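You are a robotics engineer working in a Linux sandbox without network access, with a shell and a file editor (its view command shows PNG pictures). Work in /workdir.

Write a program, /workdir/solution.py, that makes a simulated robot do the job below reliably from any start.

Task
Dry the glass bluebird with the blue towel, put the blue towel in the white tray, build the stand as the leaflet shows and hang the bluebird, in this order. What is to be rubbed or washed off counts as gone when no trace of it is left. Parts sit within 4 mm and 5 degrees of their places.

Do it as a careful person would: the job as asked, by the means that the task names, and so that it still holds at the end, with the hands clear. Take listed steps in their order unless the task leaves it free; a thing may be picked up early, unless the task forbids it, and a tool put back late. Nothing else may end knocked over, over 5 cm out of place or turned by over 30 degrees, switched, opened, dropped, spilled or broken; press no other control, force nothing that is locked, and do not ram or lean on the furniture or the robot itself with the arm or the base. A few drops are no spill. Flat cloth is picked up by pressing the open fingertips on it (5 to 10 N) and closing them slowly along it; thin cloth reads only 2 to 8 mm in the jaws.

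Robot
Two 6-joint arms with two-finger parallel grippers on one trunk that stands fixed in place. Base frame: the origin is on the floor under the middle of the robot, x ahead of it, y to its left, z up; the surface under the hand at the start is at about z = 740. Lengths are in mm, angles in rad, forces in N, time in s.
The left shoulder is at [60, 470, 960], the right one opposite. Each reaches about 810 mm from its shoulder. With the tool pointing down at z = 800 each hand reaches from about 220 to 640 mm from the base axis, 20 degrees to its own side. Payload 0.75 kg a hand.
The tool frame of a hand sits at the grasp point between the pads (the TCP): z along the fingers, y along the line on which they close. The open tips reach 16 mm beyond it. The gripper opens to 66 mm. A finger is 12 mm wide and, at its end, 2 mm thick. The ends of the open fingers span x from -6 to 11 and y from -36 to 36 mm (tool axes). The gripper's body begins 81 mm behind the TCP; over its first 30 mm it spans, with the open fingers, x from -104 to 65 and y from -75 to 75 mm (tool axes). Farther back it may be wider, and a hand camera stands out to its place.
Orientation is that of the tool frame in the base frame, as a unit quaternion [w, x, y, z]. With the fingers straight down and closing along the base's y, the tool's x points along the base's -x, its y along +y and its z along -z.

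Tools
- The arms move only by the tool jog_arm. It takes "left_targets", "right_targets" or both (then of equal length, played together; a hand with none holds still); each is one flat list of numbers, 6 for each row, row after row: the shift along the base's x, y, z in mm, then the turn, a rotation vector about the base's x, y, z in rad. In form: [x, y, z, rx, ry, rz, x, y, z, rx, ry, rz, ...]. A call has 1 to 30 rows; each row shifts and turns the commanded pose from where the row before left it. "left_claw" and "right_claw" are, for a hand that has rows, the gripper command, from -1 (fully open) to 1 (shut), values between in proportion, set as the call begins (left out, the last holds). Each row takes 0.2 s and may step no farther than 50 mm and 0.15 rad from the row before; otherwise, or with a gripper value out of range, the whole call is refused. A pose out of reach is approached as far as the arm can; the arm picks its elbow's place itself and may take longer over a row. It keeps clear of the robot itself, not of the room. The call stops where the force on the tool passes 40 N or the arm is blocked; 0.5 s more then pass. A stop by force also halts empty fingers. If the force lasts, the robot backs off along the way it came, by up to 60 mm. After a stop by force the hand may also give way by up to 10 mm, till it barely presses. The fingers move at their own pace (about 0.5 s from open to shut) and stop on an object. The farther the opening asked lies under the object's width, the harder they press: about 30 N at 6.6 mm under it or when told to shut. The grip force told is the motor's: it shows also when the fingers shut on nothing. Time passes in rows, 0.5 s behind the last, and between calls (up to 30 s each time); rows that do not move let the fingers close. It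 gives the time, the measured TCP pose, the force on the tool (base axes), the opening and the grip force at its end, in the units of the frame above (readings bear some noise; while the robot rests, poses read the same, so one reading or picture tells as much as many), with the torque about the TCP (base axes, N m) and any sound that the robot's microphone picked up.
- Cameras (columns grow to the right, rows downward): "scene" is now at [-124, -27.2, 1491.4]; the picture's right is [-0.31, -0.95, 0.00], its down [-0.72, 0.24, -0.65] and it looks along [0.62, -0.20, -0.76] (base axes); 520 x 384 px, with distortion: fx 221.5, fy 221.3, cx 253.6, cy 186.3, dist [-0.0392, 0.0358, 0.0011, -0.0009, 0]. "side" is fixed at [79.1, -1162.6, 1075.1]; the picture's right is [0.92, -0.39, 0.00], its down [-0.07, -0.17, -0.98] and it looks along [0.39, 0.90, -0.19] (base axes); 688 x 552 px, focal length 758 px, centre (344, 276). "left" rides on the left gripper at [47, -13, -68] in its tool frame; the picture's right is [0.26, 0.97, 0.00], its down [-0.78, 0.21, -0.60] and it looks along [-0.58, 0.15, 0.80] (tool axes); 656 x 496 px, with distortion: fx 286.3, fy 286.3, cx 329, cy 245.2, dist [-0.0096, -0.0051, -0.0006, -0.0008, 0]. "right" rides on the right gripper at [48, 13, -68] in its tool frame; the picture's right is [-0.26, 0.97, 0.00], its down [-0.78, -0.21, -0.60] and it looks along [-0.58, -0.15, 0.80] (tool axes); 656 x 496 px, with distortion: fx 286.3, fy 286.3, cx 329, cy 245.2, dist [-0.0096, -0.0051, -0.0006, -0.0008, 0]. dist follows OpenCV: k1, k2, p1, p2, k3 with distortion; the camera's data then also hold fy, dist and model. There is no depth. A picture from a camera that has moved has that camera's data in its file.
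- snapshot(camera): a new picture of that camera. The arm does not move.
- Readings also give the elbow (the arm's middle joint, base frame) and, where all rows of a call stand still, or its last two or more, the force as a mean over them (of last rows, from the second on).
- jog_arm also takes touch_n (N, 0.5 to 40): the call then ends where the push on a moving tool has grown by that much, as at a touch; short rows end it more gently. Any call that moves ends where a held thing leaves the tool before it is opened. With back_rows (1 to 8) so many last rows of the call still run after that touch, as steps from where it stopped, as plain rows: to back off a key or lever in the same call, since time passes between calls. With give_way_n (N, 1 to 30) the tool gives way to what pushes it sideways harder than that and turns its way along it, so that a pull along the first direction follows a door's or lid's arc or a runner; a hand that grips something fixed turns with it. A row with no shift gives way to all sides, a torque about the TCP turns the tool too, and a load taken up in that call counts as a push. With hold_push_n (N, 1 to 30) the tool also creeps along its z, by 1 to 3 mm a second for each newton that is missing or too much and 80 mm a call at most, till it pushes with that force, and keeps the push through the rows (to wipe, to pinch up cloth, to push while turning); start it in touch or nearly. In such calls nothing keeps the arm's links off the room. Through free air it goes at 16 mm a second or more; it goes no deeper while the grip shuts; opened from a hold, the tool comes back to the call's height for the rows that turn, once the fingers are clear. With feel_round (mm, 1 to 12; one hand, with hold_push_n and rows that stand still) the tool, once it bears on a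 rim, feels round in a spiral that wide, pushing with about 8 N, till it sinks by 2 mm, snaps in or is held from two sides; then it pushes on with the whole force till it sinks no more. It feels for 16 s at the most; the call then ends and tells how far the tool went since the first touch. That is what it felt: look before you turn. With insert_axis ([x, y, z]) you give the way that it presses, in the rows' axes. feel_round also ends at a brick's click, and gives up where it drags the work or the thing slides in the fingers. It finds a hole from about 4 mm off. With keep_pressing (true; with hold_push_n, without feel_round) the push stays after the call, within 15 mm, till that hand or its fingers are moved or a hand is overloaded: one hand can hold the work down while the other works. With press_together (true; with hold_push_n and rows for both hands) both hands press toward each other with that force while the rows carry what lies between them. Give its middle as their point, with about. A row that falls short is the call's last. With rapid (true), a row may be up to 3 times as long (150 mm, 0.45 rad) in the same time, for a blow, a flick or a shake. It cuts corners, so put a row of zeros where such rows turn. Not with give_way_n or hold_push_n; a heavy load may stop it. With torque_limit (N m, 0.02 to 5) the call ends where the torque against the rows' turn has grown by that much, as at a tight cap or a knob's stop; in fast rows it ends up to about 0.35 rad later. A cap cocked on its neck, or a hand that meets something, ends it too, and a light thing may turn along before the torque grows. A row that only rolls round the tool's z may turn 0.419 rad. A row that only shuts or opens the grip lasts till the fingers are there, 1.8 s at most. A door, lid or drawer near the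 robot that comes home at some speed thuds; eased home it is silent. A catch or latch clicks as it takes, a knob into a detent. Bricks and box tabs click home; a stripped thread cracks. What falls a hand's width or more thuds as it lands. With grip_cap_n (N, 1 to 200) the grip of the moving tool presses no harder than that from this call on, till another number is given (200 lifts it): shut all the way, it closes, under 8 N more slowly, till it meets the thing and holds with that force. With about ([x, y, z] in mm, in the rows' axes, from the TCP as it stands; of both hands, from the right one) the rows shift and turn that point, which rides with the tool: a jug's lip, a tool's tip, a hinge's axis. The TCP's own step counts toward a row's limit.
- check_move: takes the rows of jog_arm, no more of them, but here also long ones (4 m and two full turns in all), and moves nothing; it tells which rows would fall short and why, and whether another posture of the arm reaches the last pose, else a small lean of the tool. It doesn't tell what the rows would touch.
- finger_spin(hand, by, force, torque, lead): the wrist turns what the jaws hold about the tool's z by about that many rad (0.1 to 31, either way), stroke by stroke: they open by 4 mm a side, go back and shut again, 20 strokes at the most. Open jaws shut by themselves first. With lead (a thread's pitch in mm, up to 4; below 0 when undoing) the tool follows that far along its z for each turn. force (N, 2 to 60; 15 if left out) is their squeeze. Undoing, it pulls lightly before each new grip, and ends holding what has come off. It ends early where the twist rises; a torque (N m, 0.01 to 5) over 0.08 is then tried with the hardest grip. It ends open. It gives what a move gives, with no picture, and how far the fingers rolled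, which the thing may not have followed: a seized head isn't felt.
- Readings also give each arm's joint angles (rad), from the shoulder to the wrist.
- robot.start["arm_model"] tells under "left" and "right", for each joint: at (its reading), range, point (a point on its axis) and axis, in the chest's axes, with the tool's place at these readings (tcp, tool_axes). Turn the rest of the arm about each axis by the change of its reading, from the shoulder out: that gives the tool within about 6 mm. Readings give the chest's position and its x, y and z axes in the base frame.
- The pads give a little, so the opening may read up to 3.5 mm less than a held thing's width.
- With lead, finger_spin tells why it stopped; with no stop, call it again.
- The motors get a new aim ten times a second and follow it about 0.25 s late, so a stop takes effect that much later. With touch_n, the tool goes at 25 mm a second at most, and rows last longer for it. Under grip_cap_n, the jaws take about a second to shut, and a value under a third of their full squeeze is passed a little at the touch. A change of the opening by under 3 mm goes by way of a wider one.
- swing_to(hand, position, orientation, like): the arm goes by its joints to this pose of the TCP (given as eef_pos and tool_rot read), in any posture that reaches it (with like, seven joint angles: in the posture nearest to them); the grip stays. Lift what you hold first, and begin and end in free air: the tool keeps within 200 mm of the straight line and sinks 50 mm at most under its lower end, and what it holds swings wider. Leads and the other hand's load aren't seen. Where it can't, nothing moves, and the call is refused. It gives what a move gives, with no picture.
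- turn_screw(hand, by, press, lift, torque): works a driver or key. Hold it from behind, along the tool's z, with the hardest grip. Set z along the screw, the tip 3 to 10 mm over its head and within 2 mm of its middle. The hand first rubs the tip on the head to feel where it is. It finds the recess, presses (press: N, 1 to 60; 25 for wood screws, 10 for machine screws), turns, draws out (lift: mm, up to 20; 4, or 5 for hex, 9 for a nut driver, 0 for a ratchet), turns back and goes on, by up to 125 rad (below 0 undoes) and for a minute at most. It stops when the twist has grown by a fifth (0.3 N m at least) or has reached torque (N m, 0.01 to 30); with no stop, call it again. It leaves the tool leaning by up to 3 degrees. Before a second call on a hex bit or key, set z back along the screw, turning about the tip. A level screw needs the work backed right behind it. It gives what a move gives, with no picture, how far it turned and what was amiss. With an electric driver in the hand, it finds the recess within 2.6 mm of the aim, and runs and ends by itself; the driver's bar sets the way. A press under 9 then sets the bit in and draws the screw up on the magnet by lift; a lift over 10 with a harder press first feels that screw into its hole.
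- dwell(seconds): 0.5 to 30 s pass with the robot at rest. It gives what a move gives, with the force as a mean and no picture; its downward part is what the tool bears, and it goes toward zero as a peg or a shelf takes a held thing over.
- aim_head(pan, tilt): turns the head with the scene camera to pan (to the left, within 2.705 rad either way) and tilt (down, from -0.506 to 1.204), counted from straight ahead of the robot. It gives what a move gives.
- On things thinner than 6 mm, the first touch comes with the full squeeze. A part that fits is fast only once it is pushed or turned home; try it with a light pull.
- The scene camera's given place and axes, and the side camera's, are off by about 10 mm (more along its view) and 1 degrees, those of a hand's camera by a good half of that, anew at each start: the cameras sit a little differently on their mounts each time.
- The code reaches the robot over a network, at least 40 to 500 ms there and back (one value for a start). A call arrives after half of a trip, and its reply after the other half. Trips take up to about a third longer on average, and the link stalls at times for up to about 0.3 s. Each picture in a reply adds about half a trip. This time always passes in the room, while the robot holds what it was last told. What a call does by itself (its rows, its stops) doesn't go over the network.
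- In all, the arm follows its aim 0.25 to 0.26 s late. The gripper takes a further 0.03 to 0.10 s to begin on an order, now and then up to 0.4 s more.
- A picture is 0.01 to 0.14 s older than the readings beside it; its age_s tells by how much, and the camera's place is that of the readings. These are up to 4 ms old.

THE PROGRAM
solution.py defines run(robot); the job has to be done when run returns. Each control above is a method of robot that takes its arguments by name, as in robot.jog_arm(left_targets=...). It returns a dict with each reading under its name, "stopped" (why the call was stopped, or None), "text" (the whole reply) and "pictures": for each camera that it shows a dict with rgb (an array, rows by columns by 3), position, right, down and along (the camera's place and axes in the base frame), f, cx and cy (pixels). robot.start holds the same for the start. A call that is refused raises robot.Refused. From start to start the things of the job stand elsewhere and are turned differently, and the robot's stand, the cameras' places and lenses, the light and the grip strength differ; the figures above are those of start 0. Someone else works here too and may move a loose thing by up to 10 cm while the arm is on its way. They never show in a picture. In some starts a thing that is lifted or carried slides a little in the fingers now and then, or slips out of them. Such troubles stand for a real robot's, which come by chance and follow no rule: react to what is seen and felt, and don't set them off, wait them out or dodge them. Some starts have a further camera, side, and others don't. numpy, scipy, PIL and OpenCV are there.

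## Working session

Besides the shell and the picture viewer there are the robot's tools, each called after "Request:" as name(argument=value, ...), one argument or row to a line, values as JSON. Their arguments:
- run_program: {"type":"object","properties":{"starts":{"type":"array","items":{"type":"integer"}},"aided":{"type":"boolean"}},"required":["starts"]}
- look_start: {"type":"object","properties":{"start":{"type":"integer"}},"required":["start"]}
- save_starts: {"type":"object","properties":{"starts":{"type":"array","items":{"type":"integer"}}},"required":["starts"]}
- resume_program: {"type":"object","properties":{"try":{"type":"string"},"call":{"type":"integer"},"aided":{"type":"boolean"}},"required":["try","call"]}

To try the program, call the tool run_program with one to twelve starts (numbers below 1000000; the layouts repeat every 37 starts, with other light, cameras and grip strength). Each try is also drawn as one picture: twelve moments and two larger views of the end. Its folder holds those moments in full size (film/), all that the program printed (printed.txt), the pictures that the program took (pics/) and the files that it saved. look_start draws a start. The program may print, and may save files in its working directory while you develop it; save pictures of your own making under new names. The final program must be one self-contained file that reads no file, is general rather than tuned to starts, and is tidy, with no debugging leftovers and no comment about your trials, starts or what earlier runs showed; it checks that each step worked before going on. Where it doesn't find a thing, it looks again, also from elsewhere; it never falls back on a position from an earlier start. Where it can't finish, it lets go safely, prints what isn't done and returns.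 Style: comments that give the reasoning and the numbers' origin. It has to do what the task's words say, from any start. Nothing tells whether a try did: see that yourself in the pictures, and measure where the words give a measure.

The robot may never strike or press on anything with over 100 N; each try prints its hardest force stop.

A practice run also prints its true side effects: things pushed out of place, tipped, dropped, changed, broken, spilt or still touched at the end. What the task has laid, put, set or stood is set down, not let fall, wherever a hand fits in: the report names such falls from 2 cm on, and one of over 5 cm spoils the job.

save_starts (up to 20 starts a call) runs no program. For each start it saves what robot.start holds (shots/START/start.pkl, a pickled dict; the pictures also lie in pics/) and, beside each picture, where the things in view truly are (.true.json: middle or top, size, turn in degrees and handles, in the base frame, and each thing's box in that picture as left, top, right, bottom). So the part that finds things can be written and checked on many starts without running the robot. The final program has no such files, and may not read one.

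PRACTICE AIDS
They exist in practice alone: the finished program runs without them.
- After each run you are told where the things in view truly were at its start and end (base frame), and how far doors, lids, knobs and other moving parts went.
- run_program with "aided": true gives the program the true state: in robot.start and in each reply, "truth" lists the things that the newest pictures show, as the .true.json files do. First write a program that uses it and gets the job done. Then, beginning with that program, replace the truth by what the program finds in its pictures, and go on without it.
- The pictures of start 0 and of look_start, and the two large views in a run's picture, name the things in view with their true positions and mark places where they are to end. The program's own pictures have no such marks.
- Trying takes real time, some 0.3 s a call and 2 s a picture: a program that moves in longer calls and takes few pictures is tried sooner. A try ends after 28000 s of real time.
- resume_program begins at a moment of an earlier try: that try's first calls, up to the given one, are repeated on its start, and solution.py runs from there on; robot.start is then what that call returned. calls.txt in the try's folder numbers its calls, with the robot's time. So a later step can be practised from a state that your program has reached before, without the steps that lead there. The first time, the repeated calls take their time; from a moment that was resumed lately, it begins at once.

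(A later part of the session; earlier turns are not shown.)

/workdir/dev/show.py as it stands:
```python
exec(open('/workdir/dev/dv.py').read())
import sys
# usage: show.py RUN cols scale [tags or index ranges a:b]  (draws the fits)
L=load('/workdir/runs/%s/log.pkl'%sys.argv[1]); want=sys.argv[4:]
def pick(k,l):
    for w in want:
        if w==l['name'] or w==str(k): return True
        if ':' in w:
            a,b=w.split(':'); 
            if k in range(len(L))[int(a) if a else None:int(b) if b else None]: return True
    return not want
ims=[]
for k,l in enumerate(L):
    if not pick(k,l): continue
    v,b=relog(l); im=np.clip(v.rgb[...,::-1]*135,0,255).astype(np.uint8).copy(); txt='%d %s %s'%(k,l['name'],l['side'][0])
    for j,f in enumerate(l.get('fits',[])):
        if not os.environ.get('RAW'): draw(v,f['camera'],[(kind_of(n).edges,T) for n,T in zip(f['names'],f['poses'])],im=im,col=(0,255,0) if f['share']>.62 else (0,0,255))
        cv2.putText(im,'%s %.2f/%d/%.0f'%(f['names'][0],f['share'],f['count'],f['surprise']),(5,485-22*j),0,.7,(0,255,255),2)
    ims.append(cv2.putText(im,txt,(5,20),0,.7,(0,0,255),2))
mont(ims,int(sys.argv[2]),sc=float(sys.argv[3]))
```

```bash
cd /workdir; cat /tmp/ideal_all.txt | paste - - | cut -c1-170; grep -n -B8 -A8 TROUBLE runs/027_start282/trace.txt | cut -c1-150 | head -120
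```

```text
== layout 1	   clock 567 cpu 32 takes Ltowel Rtowel Lbase Rfirst Rsecond Rbar Rhook Rhook Lbird stand (409,8;169)
== layout 2	   clock 563 cpu 26 takes Ltowel Rtowel Rbase Rfirst Rsecond Rbar Rhook Rhook Lbird stand (382,-93;167)
== layout 3	   clock 565 cpu 31 takes Ltowel Rtowel Rbar Lbase Rfirst Rsecond Rbar Rhook Lbird stand (387,-53;174)
== layout 4	   clock 504 cpu 22 takes Ltowel Rtowel Rfirst Rsecond Rbar Rhook Lbird stand (479,20;-89)
== layout 5	   clock 546 cpu 44 takes Ltowel Rtowel Rbase Rfirst Rsecond Rbar Rhook Lbird stand (407,49;-157)
== layout 6	   clock 595 cpu 124 takes Ltowel Rtowel Rbase Lbase Rfirst Rsecond Rbar Rhook Lbird stand (405,-34;159)
== layout 7	   clock 563 cpu 43 takes Ltowel Rtowel Rbase Rfirst Rsecond Rbar Rhook Rhook Lbird stand (485,-63;-106)
== layout 8	   clock 522 cpu 31 takes Ltowel Rtowel Lbase Rfirst Rsecond Rbar Rhook Lbird stand (405,-64;172)
== layout 9	   clock 548 cpu 25 takes Ltowel Rtowel Rfirst Rsecond Rhook Rbar Rhook Lbird stand (528,39;-104)
== layout 10	   clock 626 cpu 47 takes Ltowel Rtowel Rbase Lbase Rfirst Rsecond Rhook Rbar Rhook Lbird stand (401,-9;-180)
== layout 11	   clock 555 cpu 27 takes Ltowel Rtowel Rfirst Rsecond Rbar Rhook Lhook Lbird stand (479,89;-99)
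== layout 12	   clock 471 cpu 21 takes Ltowel Rtowel Rfirst Rsecond Rbar Rhook Lbird stand (471,-8;-90)
== layout 13	   clock 569 cpu 46 takes Ltowel Rtowel Rbase Rfirst Rsecond Rbar Rhook Lbird stand (409,37;-158)
== layout 14	   clock 536 cpu 30 takes Ltowel Rtowel Rbase Rfirst Rsecond Rbar Rhook Lbird stand (411,-109;-130)
== layout 15	   clock 595 cpu 62 takes Ltowel Rtowel Rbase Rbase Rfirst Rsecond Rbar Rhook Lbird stand (437,-180;176)
== layout 16	   clock 572 cpu 26 takes Ltowel Rtowel Lbase Rfirst Rsecond Lbar Rhook Lbird stand (420,26;160)
== layout 17	   clock 538 cpu 26 takes Ltowel Rtowel Rbase Rfirst Rsecond Rbar Rhook Lbird stand (402,-112;166)
== layout 18	   clock 661 cpu 45 takes Ltowel Rtowel Rbase Rfirst Rsecond Rhook Rbar Rhook Rhook Lbird stand (416,26;-155)
== layout 19	   clock 563 cpu 38 takes Ltowel Rtowel Lbase Rfirst Rsecond Rhook Rbar Lhook Lbird stand (461,12;-98)
== layout 20	   clock 548 cpu 33 takes Ltowel Rtowel Lbase Rfirst Rsecond Rhook Rbar Rhook Lbird stand (398,-66;174)
== layout 21	   clock 565 cpu 33 takes Ltowel Rtowel Rfirst Rsecond Rbar Rhook Rhook Lbird stand (537,-38;-93)
== layout 22	   clock 548 cpu 36 takes Ltowel Rtowel Lbase Rfirst Rsecond Rbar Rhook Lbird stand (387,-51;167)
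== layout 23	   clock 623 cpu 89 takes Ltowel Ltowel Lbase Lbase Lbase Rfirst Rsecond Rbar Lhook Lbird stand (362,151;-84)
== layout 24	   clock 604 cpu 54 takes Ltowel Rtowel Rbase Rfirst Rsecond Rhook Rbar Rhook Lbird stand (383,-68;-160)
== layout 26	   clock 579 cpu 34 takes Ltowel Rtowel Lbase Rfirst Rsecond Rhook Rbar Rhook Lbird stand (401,-34;177)
== layout 27	   clock 526 cpu 59 takes Ltowel Rtowel Rbase Rfirst Rsecond Rbar Rhook Lbird stand (496,-38;-111)
== layout 28	   clock 573 cpu 42 takes Ltowel Rtowel Rbase Rfirst Rsecond Rbar Rhook Lbird stand (545,-12;-99)
== layout 29	   clock 519 cpu 62 takes Ltowel Rtowel Rbase Rfirst Rsecond Rbar Rhook Lbird stand (487,-0;-98)
== layout 30	   clock 556 cpu 54 takes Ltowel Rtowel Rbase Rfirst Rsecond Rhook Rbar Rhook Lbird stand (373,-59;147)
== layout 31	   clock 609 cpu 79 takes Ltowel Rtowel Rbase Lbase Rfirst Rsecond Rhook Rbar Rhook Lbird stand (418,-25;180)
== layout 32	   clock 587 cpu 56 takes Ltowel Rtowel Rbase Lbase Rfirst Rsecond Rbar Rhook Lbird stand (393,-44;179)
== layout 33	   clock 539 cpu 51 takes Ltowel Rtowel Rfirst Rsecond Rhook Rbar Lhook Lbird stand (494,-6;-89)
== layout 34	   clock 547 cpu 82 takes Ltowel Rtowel Rbase Rfirst Rsecond Rbar Rhook Lbird stand (402,-147;-177)
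== layout 35	   clock 532 cpu 45 takes Ltowel Rtowel Rbase Rfirst Rsecond Rbar Rhook Lbird stand (396,-142;178)
== layout 36	   clock 524 cpu 72 takes Ltowel Rtowel Rbase Rfirst Rsecond Rbar Rhook Lbird stand (431,-185;-174)
128-  338  36     fit base 0.79/159/1 d3.7/5.2
129-  338  36   relay bar . -> <G109:6.1,.> 2s
130-  338  36   relay hook . -> <G317:5.5,.> 3s
131-  338  36   plan_base . inf -> <23.57,.,.> 4s
132-  338  36   plan_base . 15.57 -> . 4s
133-  338  36   drag 1 .
134-  338  36     take L base 233
135-  360  37       NOFIT base 0.55/84/0 d0.3/0.0
136:  360  37       TROUBLE the base is not where it was
137-  360  37 recover
138-  362  37 place_base
139-  362  37   locate base
140-  366  38     fit base 0.83/168/1 d0.5/0.0
141-  366  38   relay bar . -> <G109:6.1,.> 2s
142-  366  38   relay hook . -> <G322:5.5,.> 3s
143-  366  38   plan_base . inf -> <27.12,.,.> 9s
144-  366  38   plan_base . 19.12 -> <17.00,.,.> 7s
--
160-  414  43       check_hold L
161-  414  44         fit hook 0.98/53/0 d0.4/0.6
162-  418  44       line miss [-1.4 -2.1  1.6] F [-10.   2.  16.] gap 12.9
163-  418  44       let_go L (351,334,757;-160) .
164-  422  44         line miss [ 0.4 -0.9  0.8] F [ 7. -1. -7.] gap 24.8
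165-  422  44   drag 1 .
166-  422  44     take L base 233
167-  433  45       NOFIT base 0.55/84/1 d0.3/0.0
168:  433  45       TROUBLE the base is not where it was
169-  433  45 recover
170-  435  45 place_base
171-  435  45   locate base
172-  440  46     fit base 1.00/195/3 d0.2/0.0
173-  440  46   relay bar . -> <G109:6.1,.> 1s
174-  440  46   relay hook . -> <G254:5.4,.> 2s
175-  440  46   plan_base . inf -> <16.62,.,.> 6s
176-  440  46   plan_base . 8.62 -> . 4s
--
206-  522  54   relay bar . -> <G102:6.1,.> 1s
207-  522  54   relay hook . -> <G253:5.4,.> 2s
208-  522  54   plan_base . 17.41 -> <16.13,.,.> 5s
209-  522  54   plan_base . 8.13 -> . 4s
210-  522  54   drag 1 .
211-  522  54     take L base 233
212-  546  55       fit base 0.55/85/8 d2.1/0.1
213-  548  56       NOFIT base 0.55/80/1 d0.2/0.0
214:  548  56       TROUBLE the base is not where it was
215-  548  56 recover
216-  551  56 place_base
217-  551  56   locate base
218-  556  57     fit base 0.83/217/7 d0.5/0.1
219-  556  57   relay bar . -> <G102:6.1,.> 1s
220-  556  57   relay hook . -> <G252:5.4,.> 2s
221-  556  57   plan_base . 17.52 -> <16.11,.,.> 5s
222-  556  57   plan_base . 8.11 -> . 3s
223-  556  57   drag 1 .
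224-  556  57     take L base 233
225-  572  58       fit base 0.56/85/4 d0.5/0.0
226-  575  59       NOFIT base 0.34/59/0 d0.0/0.0
227:  575  59       TROUBLE the base is not where it was
228-  575  59 recover
229-  578  59 place_base
230-  578  59   locate base
231-  584  60     fit base 0.93/204/8 d0.6/0.1
232-  584  60   relay bar . -> <G102:6.1,.> 1s
233-  584  60   relay hook . -> <G252:5.4,.> 2s
234-  584  60   plan_base . 17.52 -> <16.69,.,.> 4s
235-  584  60   plan_base . 8.69 -> . 4s
236-  584  60   drag 1 .
237-  584  60     take L base 233
238-  602  61       fit base 0.58/85/5 d0.3/0.0
239-  604  62       NOFIT base 0.54/80/1 d0.1/0.0
240:  604  62       TROUBLE the base is not where it was
241-  604  62 recover
242-  607  62 place_base
243-  607  62   locate base
244-  611  63     fit base 0.82/238/6 d0.3/0.0
245-  611  63   relay bar . -> <G102:6.1,.> 1s
246-  611  63   relay hook . -> <G253:5.4,.> 2s
247-  611  63   plan_base . 17.56 -> <16.66,.,.> 5s
248-  611  63   plan_base . 8.66 -> . 4s
```

```bash
cd /workdir && python3 dev/show.py 027_start282 3 0.8 36 44 54 55 58 61
```

```text
(no output)
```

View /workdir/dev/m.png

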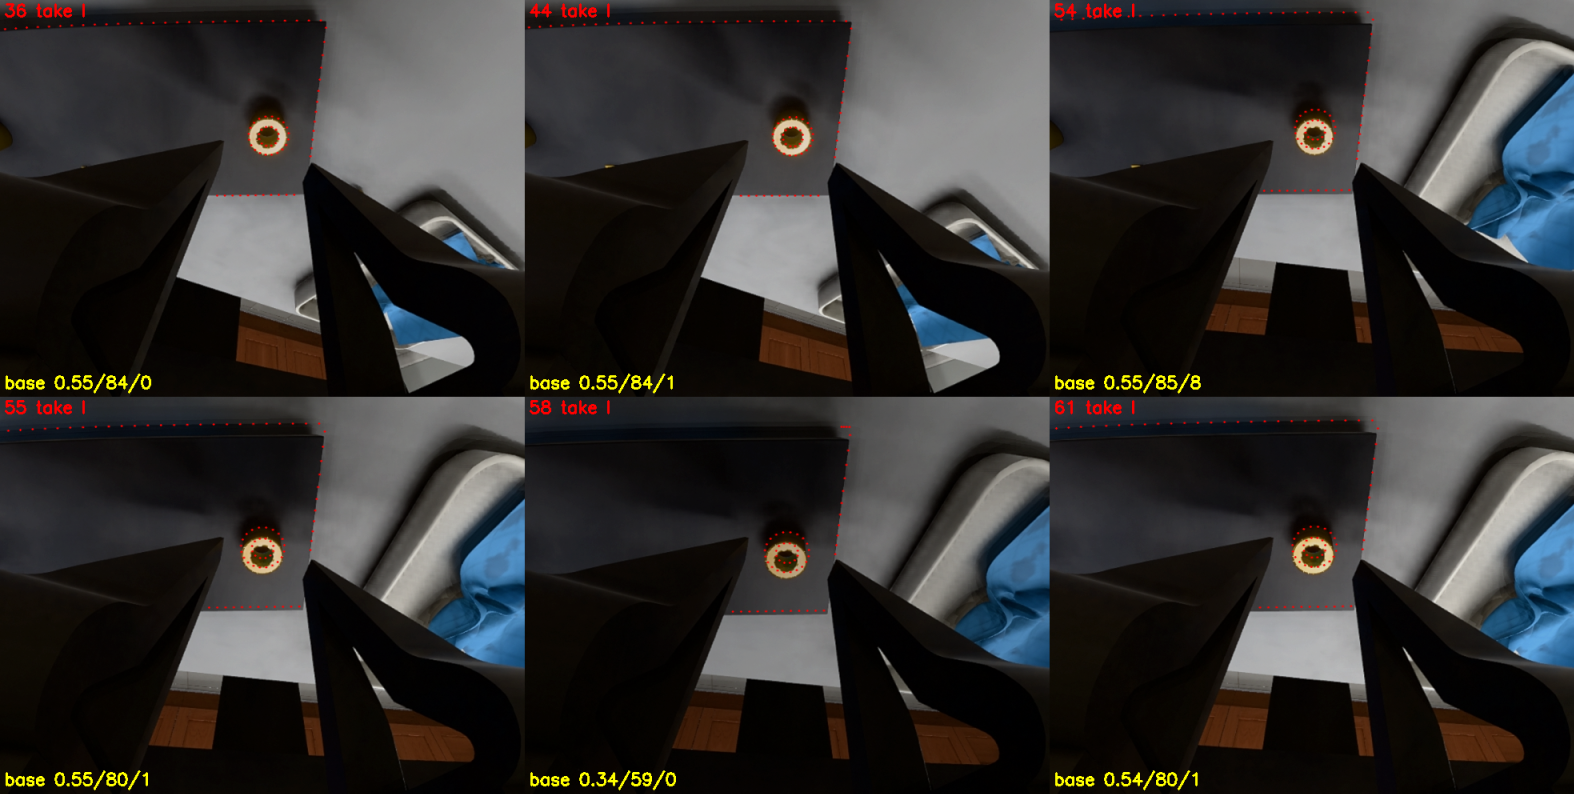

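```bash
cd /workdir && cat src/d_models.py && sed -n '/def fit/,/def accept/p' src/e_belief.py
```

```text
# ----------------------------------------------------------------------------------------------
# The things, measured in close pictures from the hands
# ----------------------------------------------------------------------------------------------
def finger_model(s):
    def across(a, b):
        return sorted((s * a, s * b))
    return [Prism((-13.8, 16.0, *across(3.5, 17.4), -20), (-1.15, 8.75, *across(0, 1.8), 16), DARK, 1.5, [(2, 0)])]


FINGERS = {s: finger_model(s) for s in (-1, 1)}
# The hump at a finger's root, as corners of its hull; it only serves to mask the picture.
FINGER_HUMP = np.array([(x, y, z) for x in (-18.5, 20.5) for y, z in ((4, -26), (19, -26), (29, -36), (33, -46), (28, -62), (4, -62))], float)


def finger_mask(view, mount, opening):
    mask = np.zeros((view.height, view.width), np.uint8)
    for s in (-1, 1):
        for corners in (FINGERS[s][0].corners, FINGER_HUMP * (1, s, 1)):
            hull = cv2.convexHull(view.pixel(corners + (0, s * opening / 2, 0), mount).astype(np.float32))
            cv2.fillConvexPoly(mask, np.round(hull).astype(np.int32), 1)
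    return cv2.dilate(mask, np.ones((7, 7), np.uint8)) > 0


# The base: origin under its middle, x along it, the name plate toward -y.
SLAB_TOP, SOCKET_TOP, SOCKET_X, SOCKET_RADIUS = 20.5, 34.0, 75.5, 9.7
BASE = [cuboid((-100, -45, 0), (100, 45, SLAB_TOP), DARK, 5.0, [(2, 0)]), rectangle((0, -31, SLAB_TOP + 0.3), 35.4, 9.25, GLOW, 3.0)]
for _x in (-SOCKET_X, SOCKET_X):
    BASE += [Cylinder((_x, 0, SLAB_TOP), (_x, 0, SOCKET_TOP), SOCKET_RADIUS, None),
             circle((_x, 0, SOCKET_TOP), SOCKET_RADIUS, GLOW), circle((_x, 0, SOCKET_TOP), 4.86, HOLE, n=12)]


# An upright: origin in its foot, z along it. Soft edges make brass look 0.3 mm thinner than it is.
ROD_LENGTH, ROD_SHOULDER = 206.0, 186.5
ROD = [Cylinder((0, 0, 30), (0, 0, 0), 4.4, YELLOW, 2.0, rim=True),
       Cylinder((0, 0, 30), (0, 0, ROD_SHOULDER), 4.4, YELLOW, 5.0, rim=True),
       Cylinder((0, 0, ROD_SHOULDER), (0, 0, 203.5), 2.55, YELLOW, 2.0),
       Cylinder((0, 0, 203.5), (0, 0, ROD_LENGTH), 2.55, YELLOW, 1.0, tip=1.2, rim=True)]

# Their holder: origin under the first hole, x along it. The third hole is empty.
HOLDER_TOP, HOLDER_FLOOR, HOLDER_HOLES = 36.5, 4.0, (0.0, 50.0)
HOLDER = [cuboid((-18.5, -15.7, 0), (125.5, 15.7, HOLDER_TOP), WARM, 5.0, [(2, 0)]), circle((106, 0, HOLDER_TOP), 3.7, HOLE, n=10)]

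# The bar: origin in its middle, x along it, the holes along z. It is the same either way up.
BAR_HALF = 8.0
BAR = [cuboid((-90.2, -7.7, -7.7), (90.2, 7.7, 7.7), WARM)]
for _up in (-1, 1):
    BAR += [circle((x, 0, _up * BAR_HALF), 3.3, HOLE, _up, 10) for x in (-SOCKET_X, SOCKET_X)]
    BAR += [rectangle((0, 0, _up * BAR_HALF), 3.3, 3.3, HOLE, 2.0, _up)]

# The hook: origin under the middle of its cube, the peg toward -z, the wire toward -y.
CUBE, PEG = 14.5, 19.3
WIRE = np.array([(0, -6.7, 6.2), (0, -20, 6.2), (0, -30.3, 1.4), (0, -42, 6.6)])
HOOK = [cuboid((-6.7, -6.7, 0), (6.7, 6.7, CUBE), YELLOW, 2.0, rounding=1.5),
        cuboid((-2.8, -2.8, 2.8 - PEG), (2.8, 2.8, 0), YELLOW, 2.0, [(2, 0), (2, 1)]),
        Prism((-1.6, 1.6, -1.6, 1.6, -PEG), (-2.8, 2.8, -2.8, 2.8, 2.8 - PEG), YELLOW, 1.5, [(2, 1)])]
HOOK += [Cylinder(a, b, 1.1, YELLOW, 2.0) for a, b in zip(WIRE, WIRE[1:])]

# The bird: origin under its middle as it lies, the ring toward +y, the beak toward +x. The panes
# were traced on a picture rectified to its face, each counter-clockwise.
BIRD_FACE, RING = 3.5, vec(-0.5, 75.0, 2.5)
PANES = [(BLUE, (-1.4, 65.2, -4.4, 57, -4.6, 43.7, -2.8, 37.9, 4, 27.2, 13.6, 23.4, 23.2, 14.7, 22, 22.8, 12.4, 38.6, 3.7, 48.8)),
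         (BLUE, (-52.7, 33.3, -51.5, 23.9, -44.4, 16.6, -28.2, 13.6, -15, 15.2, -17.4, 22.4, -29.9, 23.5, -41.2, 26.6)),
         (BLUE, (-44.2, 12.5, -42.3, 6.5, -35.6, 0.9, -24.3, -1.1, -2, 3, -13, 11.5, -25.7, 10.3)),
         (BLUE, (-14.2, 22.9, -7.9, 11.1, 0.7, 5.5, 7.3, 11.2, 19.4, 12.5, 11.7, 21.2, -1.2, 24.1)),
         (BLUE, (22.6, 8.8, 10.6, 9.1, 3.8, 3.8, 4.9, -3, 10.6, -10.2, 17.7, -3.5)),
         (BLUE, (-21.9, -5.1, -18, -9.3, -10.5, -11.6, 0.4, -6, 0.9, 0.9)),
         (BLUE, (-11.9, -14.9, -6, -18.8, 1.6, -16, 8.2, -11.5, 3.1, -7.9)),
         (BLUE, (-2.6, -31.4, -10, -41, -18.9, -57.9, -23.5, -71.7, -22.2, -80.3, -12.8, -74.8, -11.7, -55.8, -7.9, -48, -1.2, -41.8)),
         (BLUE, (-1.4, -44.9, -6, -50.7, -9.2, -59.5, -9.1, -74.4, -2.8, -74.4, 0.7, -70, -1, -62.7)),
         (BLUE, (33.9, 14.5, 38.7, 4.6, 46.2, 2.6, 44.9, 8, 39.8, 14)),
         (WARM, (30.9, 12.7, 25.6, 8.4, 23.4, -1.1, 16.5, -9.2, 25.2, -9, 32.4, -12.9, 35.7, -7.3, 41.4, -1.3, 36.2, 3)),
         (WARM, (2, -45.1, 2.6, -60.5, 8.3, -63.3, 16.3, -63.6, 24.2, -60.1, 30.3, -56.1, 16.4, -45.8)),
         (TEAL, (31.4, -25.2, 12.4, -38.4, 31.7, -52.9, 33.2, -44.3, 33.7, -29.8)),
         (BRIGHT, (-0.3, -27.6, 1.9, -36.4, 10.1, -35.2, 20.6, -29.7, 29.2, -21.2, 30.9, -15.1, 19, -11.5, 11.3, -13.1, 2.5, -20.1))]
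PANES = [(contrast, np.c_[np.reshape(xy, (-1, 2)), np.full(len(xy) // 2, BIRD_FACE)]) for contrast, xy in PANES]
BIRD = [Mark(corners, EZ, contrast, 4.0) for contrast, corners in PANES]
BIRD += [Mark(corners[::-1] - 2 * EZ, -EZ, contrast, 4.0) for contrast, corners in PANES]      # the same from behind

# The padded block that the bird lies on, in the bird's own axes.
BLOCK_TOP = 45.0
BLOCK = [cuboid((-39, -70, 0), (39, 56, BLOCK_TOP), None)]

# The tray: the outside of its rim, with corners of 15 mm radius.
TRAY_HALF, TRAY_TOP = vec(95.6, 83.0), 22.0
TRAY = [Mark([(*(np.sign(heading(a + np.pi / 4)[:2]) * (TRAY_HALF - 15) + 15 * heading(a + b)[:2]), TRAY_TOP)
              for a in np.arange(4) * np.pi / 2 for b in np.linspace(0, np.pi / 2, 4)], EZ, BRIGHT, 8.0)]

# The leaflet: a sheet of 420 x 300 mm that leans back; origin under its front edge, x along that.
LEAFLET_HALF, LEAFLET_TOP = 210.5, vec(0, 148, 267)
LEAFLET_SHEET = np.array([vec(-LEAFLET_HALF, 0, 4), vec(LEAFLET_HALF, 0, 4), LEAFLET_TOP + LEAFLET_HALF * EX, LEAFLET_TOP - LEAFLET_HALF * EX])
LEAFLET = [Mark(LEAFLET_SHEET, unit(np.cross(EX, LEAFLET_TOP)), BRIGHT, 14.0)]
    def fit(self, views, names, blockers=(), tries=1, rng=None, found=None):
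        """Fits the named things' outlines to the views, from the present guess (or from where a
        search has found the first thing) and from tries - 1 draws about it. Returns the best Fit;
        nothing changes until it is accepted."""
        pairs = [(view, k) for view in views for k in range(len(names))]
        H = np.vstack([self.relative(names[k], view.name) for view, k in pairs])
        first, P, best = np.zeros(len(self.P)), self.P, None
        if found is not None:
            gain = P @ H[:6].T @ np.linalg.inv(H[:6] @ P @ H[:6].T + np.diag(FOUND_SPREAD ** 2))
            first, P = gain @ gap_between(self[names[0]], found), P - gain @ H[:6] @ P
        for attempt in range(tries):
            start = first
            if attempt:
                w, v = np.linalg.eigh(P)
                start = first + 1.2 * v @ (np.sqrt(np.maximum(w, 0)) * rng.normal(size=len(w)))
            fit = Fit(self, pairs, list(names) + list(blockers), H, start, H @ P @ H.T)
            if best is None or fit.score > best.score:
                best = fit
            if best.share > 0.9 and best.surprise < 12:
                break
        return best

    def state(self):
        return dict(self.value), dict(self.slot), dict(self.parent), self.P.copy()

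    def restore(self, state):
        self.value, self.slot, self.parent, self.P = dict(state[0]), dict(state[1]), dict(state[2]), state[3].copy()

    def accept(self, fit):
```

```bash
cd /workdir && for s in 258 261 262 268; do echo "== $s"; grep -n -B6 -A3 TROUBLE runs/027_start$s/trace.txt | cut -c1-150 | head -50; done
```

```text
== 258
161-  396  43       fit holder 0.95/55/0 d0.0/0.0
162-  396  43       fit second upright 0.82/88/1 d0.2/0.2
163-  396  43     seated second upright -> True 6s
164-  396  43   choose second upright <1.09,R,4806> at [  5.8  -3.4 111.8] way [-0.6  0.4 -0.7] close [0.5 0.9 0. ] slant 0.00
165-  396  43   take R second upright 4806
166-  405  44     NOFIT second upright 0.52/62/2 d0.2/0.5
167:  405  44     TROUBLE the second upright is not where it was
168-  405  44 recover
169-  408  44 mount second upright
170-  408  44   locate second upright
--
172-  413  45       fit second upright 0.96/89/1 d0.2/0.2
173-  413  45     seated second upright -> True 6s
174-  413  45   choose second upright <1.10,R,1926> at [ -3.4  -5.8 111.8] way [ 0.4  0.6 -0.7] close [ 0.9 -0.5  0. ] slant 0.00
175-  413  45   take R second upright 1926
176-  427  46     fit second upright 0.68/63/0 d0.0/0.2
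177-  429  47     NOFIT second upright 0.54/59/0 d0.0/0.0
178:  429  47     TROUBLE the second upright is not where it was
179-  429  47 recover
180-  433  47 mount second upright
181-  433  47   locate second upright
== 261
35-  119  23   fit base 0.94/126/1 d0.1/0.0
36-  129  24   fit base 1.00/181/1 d0.2/0.0
37-  135  25   fit base 0.98/125/0 d0.0/0.0
38-  138  26   fit base 0.98/128/0 d0.1/0.0
39-  142  27   fit base 0.76/109/0 d0.1/0.0
40-  142  27   NOFIT tray 0.41/336/6 d9.2/1.4
41:  142  27   TROUBLE not found: tray
42-  142  27 recover
43-  142  27 survey
44-  156  29   fit left finger-1 0.96/118/0 d0.0/0.0
--
306-  820 105     line miss [-1.1 -0.3 -6.1] F [ 22.   1. -10.] gap 5.9
307-  822 105     line miss [-1.3 -0.5 -6.2] F [21.  2. -9.] gap 5.9
308-  822 105     check_hold R
309-  826 106     line miss [-0.4  0.1  0.3] F [-14.  -1.   5.] gap 5.9
310-  826 106     let_go R (774,-331,754;163) .
311-  831 106       line miss [-1.9  1.1 -5. ] F [ 18.   0. -10.] gap 17.5
312:  831 106     TROUBLE the hook did not sit in the jaws as it should
313-  831 106 recover
314-  833 106 mount hook
315-  833 106   locate hook
== 262
226-  532  65     fit bar 1.00/128/0 d0.4/0.5
227-  532  65   choose bar <1.51,R,14900> at [-8.1  0.   9.7] way [ 0.4  0.  -0.9] close [ 0. -1.  0.] slant 0.00
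228-  532  65   take R bar 14900
229-  538  66     NOFIT bar 0.00/103/0 d0.0/0.0
230-  538  66     NOFIT bar 0.58/86/1 d11.8/7.9
231-  538  66     NOFIT bar 0.00/103/0 d0.0/0.0
232:  538  66     TROUBLE the bar is not where it was
233-  538  66 recover
234-  541  66 mount bar
235-  541  66   locate bar
== 268
276-  580  76     fit hook 0.96/69/0 d1.7/2.1
277-  580  76   choose hook <3.79,R,6150> at [13.3 -0.  21. ] way [-0.8  0.  -0.6] close [ 0. -1.  0.] slant 0.00
278-  580  76   take R hook 6150
279-  589  77     fit hook 0.96/81/5 d1.9/0.2
280-  591  78     fit hook 0.97/79/1 d0.1/0.2
281-  597  79     fit hook 0.97/75/1 d0.1/0.2
282:  601  79     TROUBLE the jaws read 0.0 mm on the hook
283-  601  79 recover
284-  604  79   line miss [ 0.   0.  -1.7] F [-10.  -6.   2.] gap 14.2
285-  605  79 mount hook
```

```bash
cd /workdir && python3 dev/show.py 027_start258 2 0.7 43 46 && cp dev/m.png /tmp/a.png && python3 dev/show.py 027_start261 2 0.7 104 105 && cp dev/m.png /tmp/b.png && python3 dev/show.py 027_start268 2 0.7 78 79 && cp dev/m.png /tmp/c.png && python3 dev/show.py 027_start261 3 0.46 21 22 23 24 25 26 && python3 -c "
import cv2,numpy as np
a,b,c,d=[cv2.imread(f) for f in ('/tmp/a.png','/tmp/b.png','/tmp/c.png','dev/m.png')]
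w=a.shape[1]
d=cv2.resize(d,(w,int(d.shape[0]*w/d.shape[1])))
h=max(a.shape[0]+b.shape[0],c.shape[0]+d.shape[0])
L=np.zeros((h,w,3),np.uint8);R=L.copy()
x=np.vstack([a,b]);L[:len(x)]=x;x=np.vstack([c,d]);R[:len(x)]=x
cv2.imwrite('dev/m.png',np.hstack([L,R]))"; sed -n '285,345p' runs/027_start261/trace.txt | cut -c1-140
```

```text
  754 100     fit second upright 0.88/82/0 d0.0/0.0
  754 100     fit bar 0.84/95/1 d0.0/0.0
  756 100     line miss [-0.4 -0.1 -1.2] F [1. 1. 4.] gap 15.2
  758 100     line miss [1.5 1.4 3.7] F [ 4.  8. 12.] gap 15.2
  758 100     let_go R (0,0,198;0) . base
  763 100       line miss [ 0.5 -0.4 -0.3] F [ 0.  1. -6.] gap 29.3
  763 100   locate bar
  779 101       fit base 0.98/124/1 d0.0/0.0
  779 101       fit bar 0.89/124/0 d0.3/0.2
  779 101     seated bar -> True 19s
  779 101 mount hook
  779 101   locate hook
  784 102     fit hook 0.84/74/1 d0.7/0.1
  784 102   relay hook . -> <G297:5.3,.> 2s
  784 102   choose hook <22.31,R,12292> at [  9.9  -6.4 -17.5] way [-0.6  0.4  0.7] close [-0.4 -0.9  0.2] slant 0.50
  784 102   take R hook 12292
  801 103     fit hook 0.80/35/2 d0.5/0.1
  803 104     fit hook 0.62/34/0 d0.1/0.1
  809 105     fit hook 0.75/55/0 d0.1/0.1
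  814 105     rest moved [0.9 0.4 1.7] F [10.  2. -2.]
  817 105     jaws moved [-0.9 -0.5 -1.4]
  820 105     line miss [-1.1 -0.3 -6.1] F [ 22.   1. -10.] gap 5.9
  822 105     line miss [-1.3 -0.5 -6.2] F [21.  2. -9.] gap 5.9
  822 105     check_hold R
  826 106     line miss [-0.4  0.1  0.3] F [-14.  -1.   5.] gap 5.9
  826 106     let_go R (774,-331,754;163) .
  831 106       line miss [-1.9  1.1 -5. ] F [ 18.   0. -10.] gap 17.5
  831 106     TROUBLE the hook did not sit in the jaws as it should
  831 106 recover
  833 106 mount hook
  833 106   locate hook
  838 107     fit hook 0.88/66/23 d3.6/27.1
  838 107   relay hook . -> <G319:5.3,.> 2s
  838 107   choose hook <18.80,R,12016> at [  8.5  -2.9 -21. ] way [-0.8  0.2  0.5] close [ 0.2  1.  -0.1] slant 0.23
  838 107   take R hook 12016
  849 108     fit hook 0.98/81/3 d0.4/5.0
  851 109     fit hook 0.99/83/0 d0.1/0.2
  855 110     fit hook 0.90/83/0 d0.2/0.1
  867 110     line miss [-1.2 -0.5 -6.7] F [ 14.   0. -13.] gap 4.8
  869 110     line miss [-1.2  0.1 -6.7] F [ 14.   1. -12.] gap 4.8
  869 110     check_hold R
  869 111       fit hook 1.00/65/0 d1.6/2.5
  869 111   best_goal R G1:0.0 -> . 0s
  869 111   put_by R G1:0.0
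  869 111     relay hook . -> <G286:5.3,.> 2s
  869 111     best_goal R G286:5.3 -> (465,-448,747;31) 0s
  869 111     set_down R (465,-448,747;31)
  877 111       check_hold R
  877 112         fit hook 0.95/64/0 d0.3/0.4
  882 112       line miss [0.4 0.1 1.5] F [3. 0. 5.] gap 4.8
  882 112       let_go R (465,-448,747;31) .
  887 112         line miss [-1.5  0.7  0.9] F [-16.  -2.   3.] gap 17.1
  887 112   locate hook
  894 113     fit hook 0.95/76/1 d2.2/5.2
  894 113   choose hook <2.91,R,6200> at [16.1 -0.  17.9] way [-0.7  0.  -0.7] close [0. 1. 0.] slant 0.00
  894 113   take R hook 6200
  901 114     fit hook 0.97/74/2 d0.6/4.4
  904 115     fit hook 0.98/59/0 d0.1/0.2
  907 116     fit hook 0.88/43/0 d0.0/0.2
  913 116     rest moved [ 0.9 -0.9  0.3] F [ 3. -1.  0.]
  916 116     line miss [-1.2 -1.6 -2.7] F [  6.  -2. -10.] gap 12.6
```

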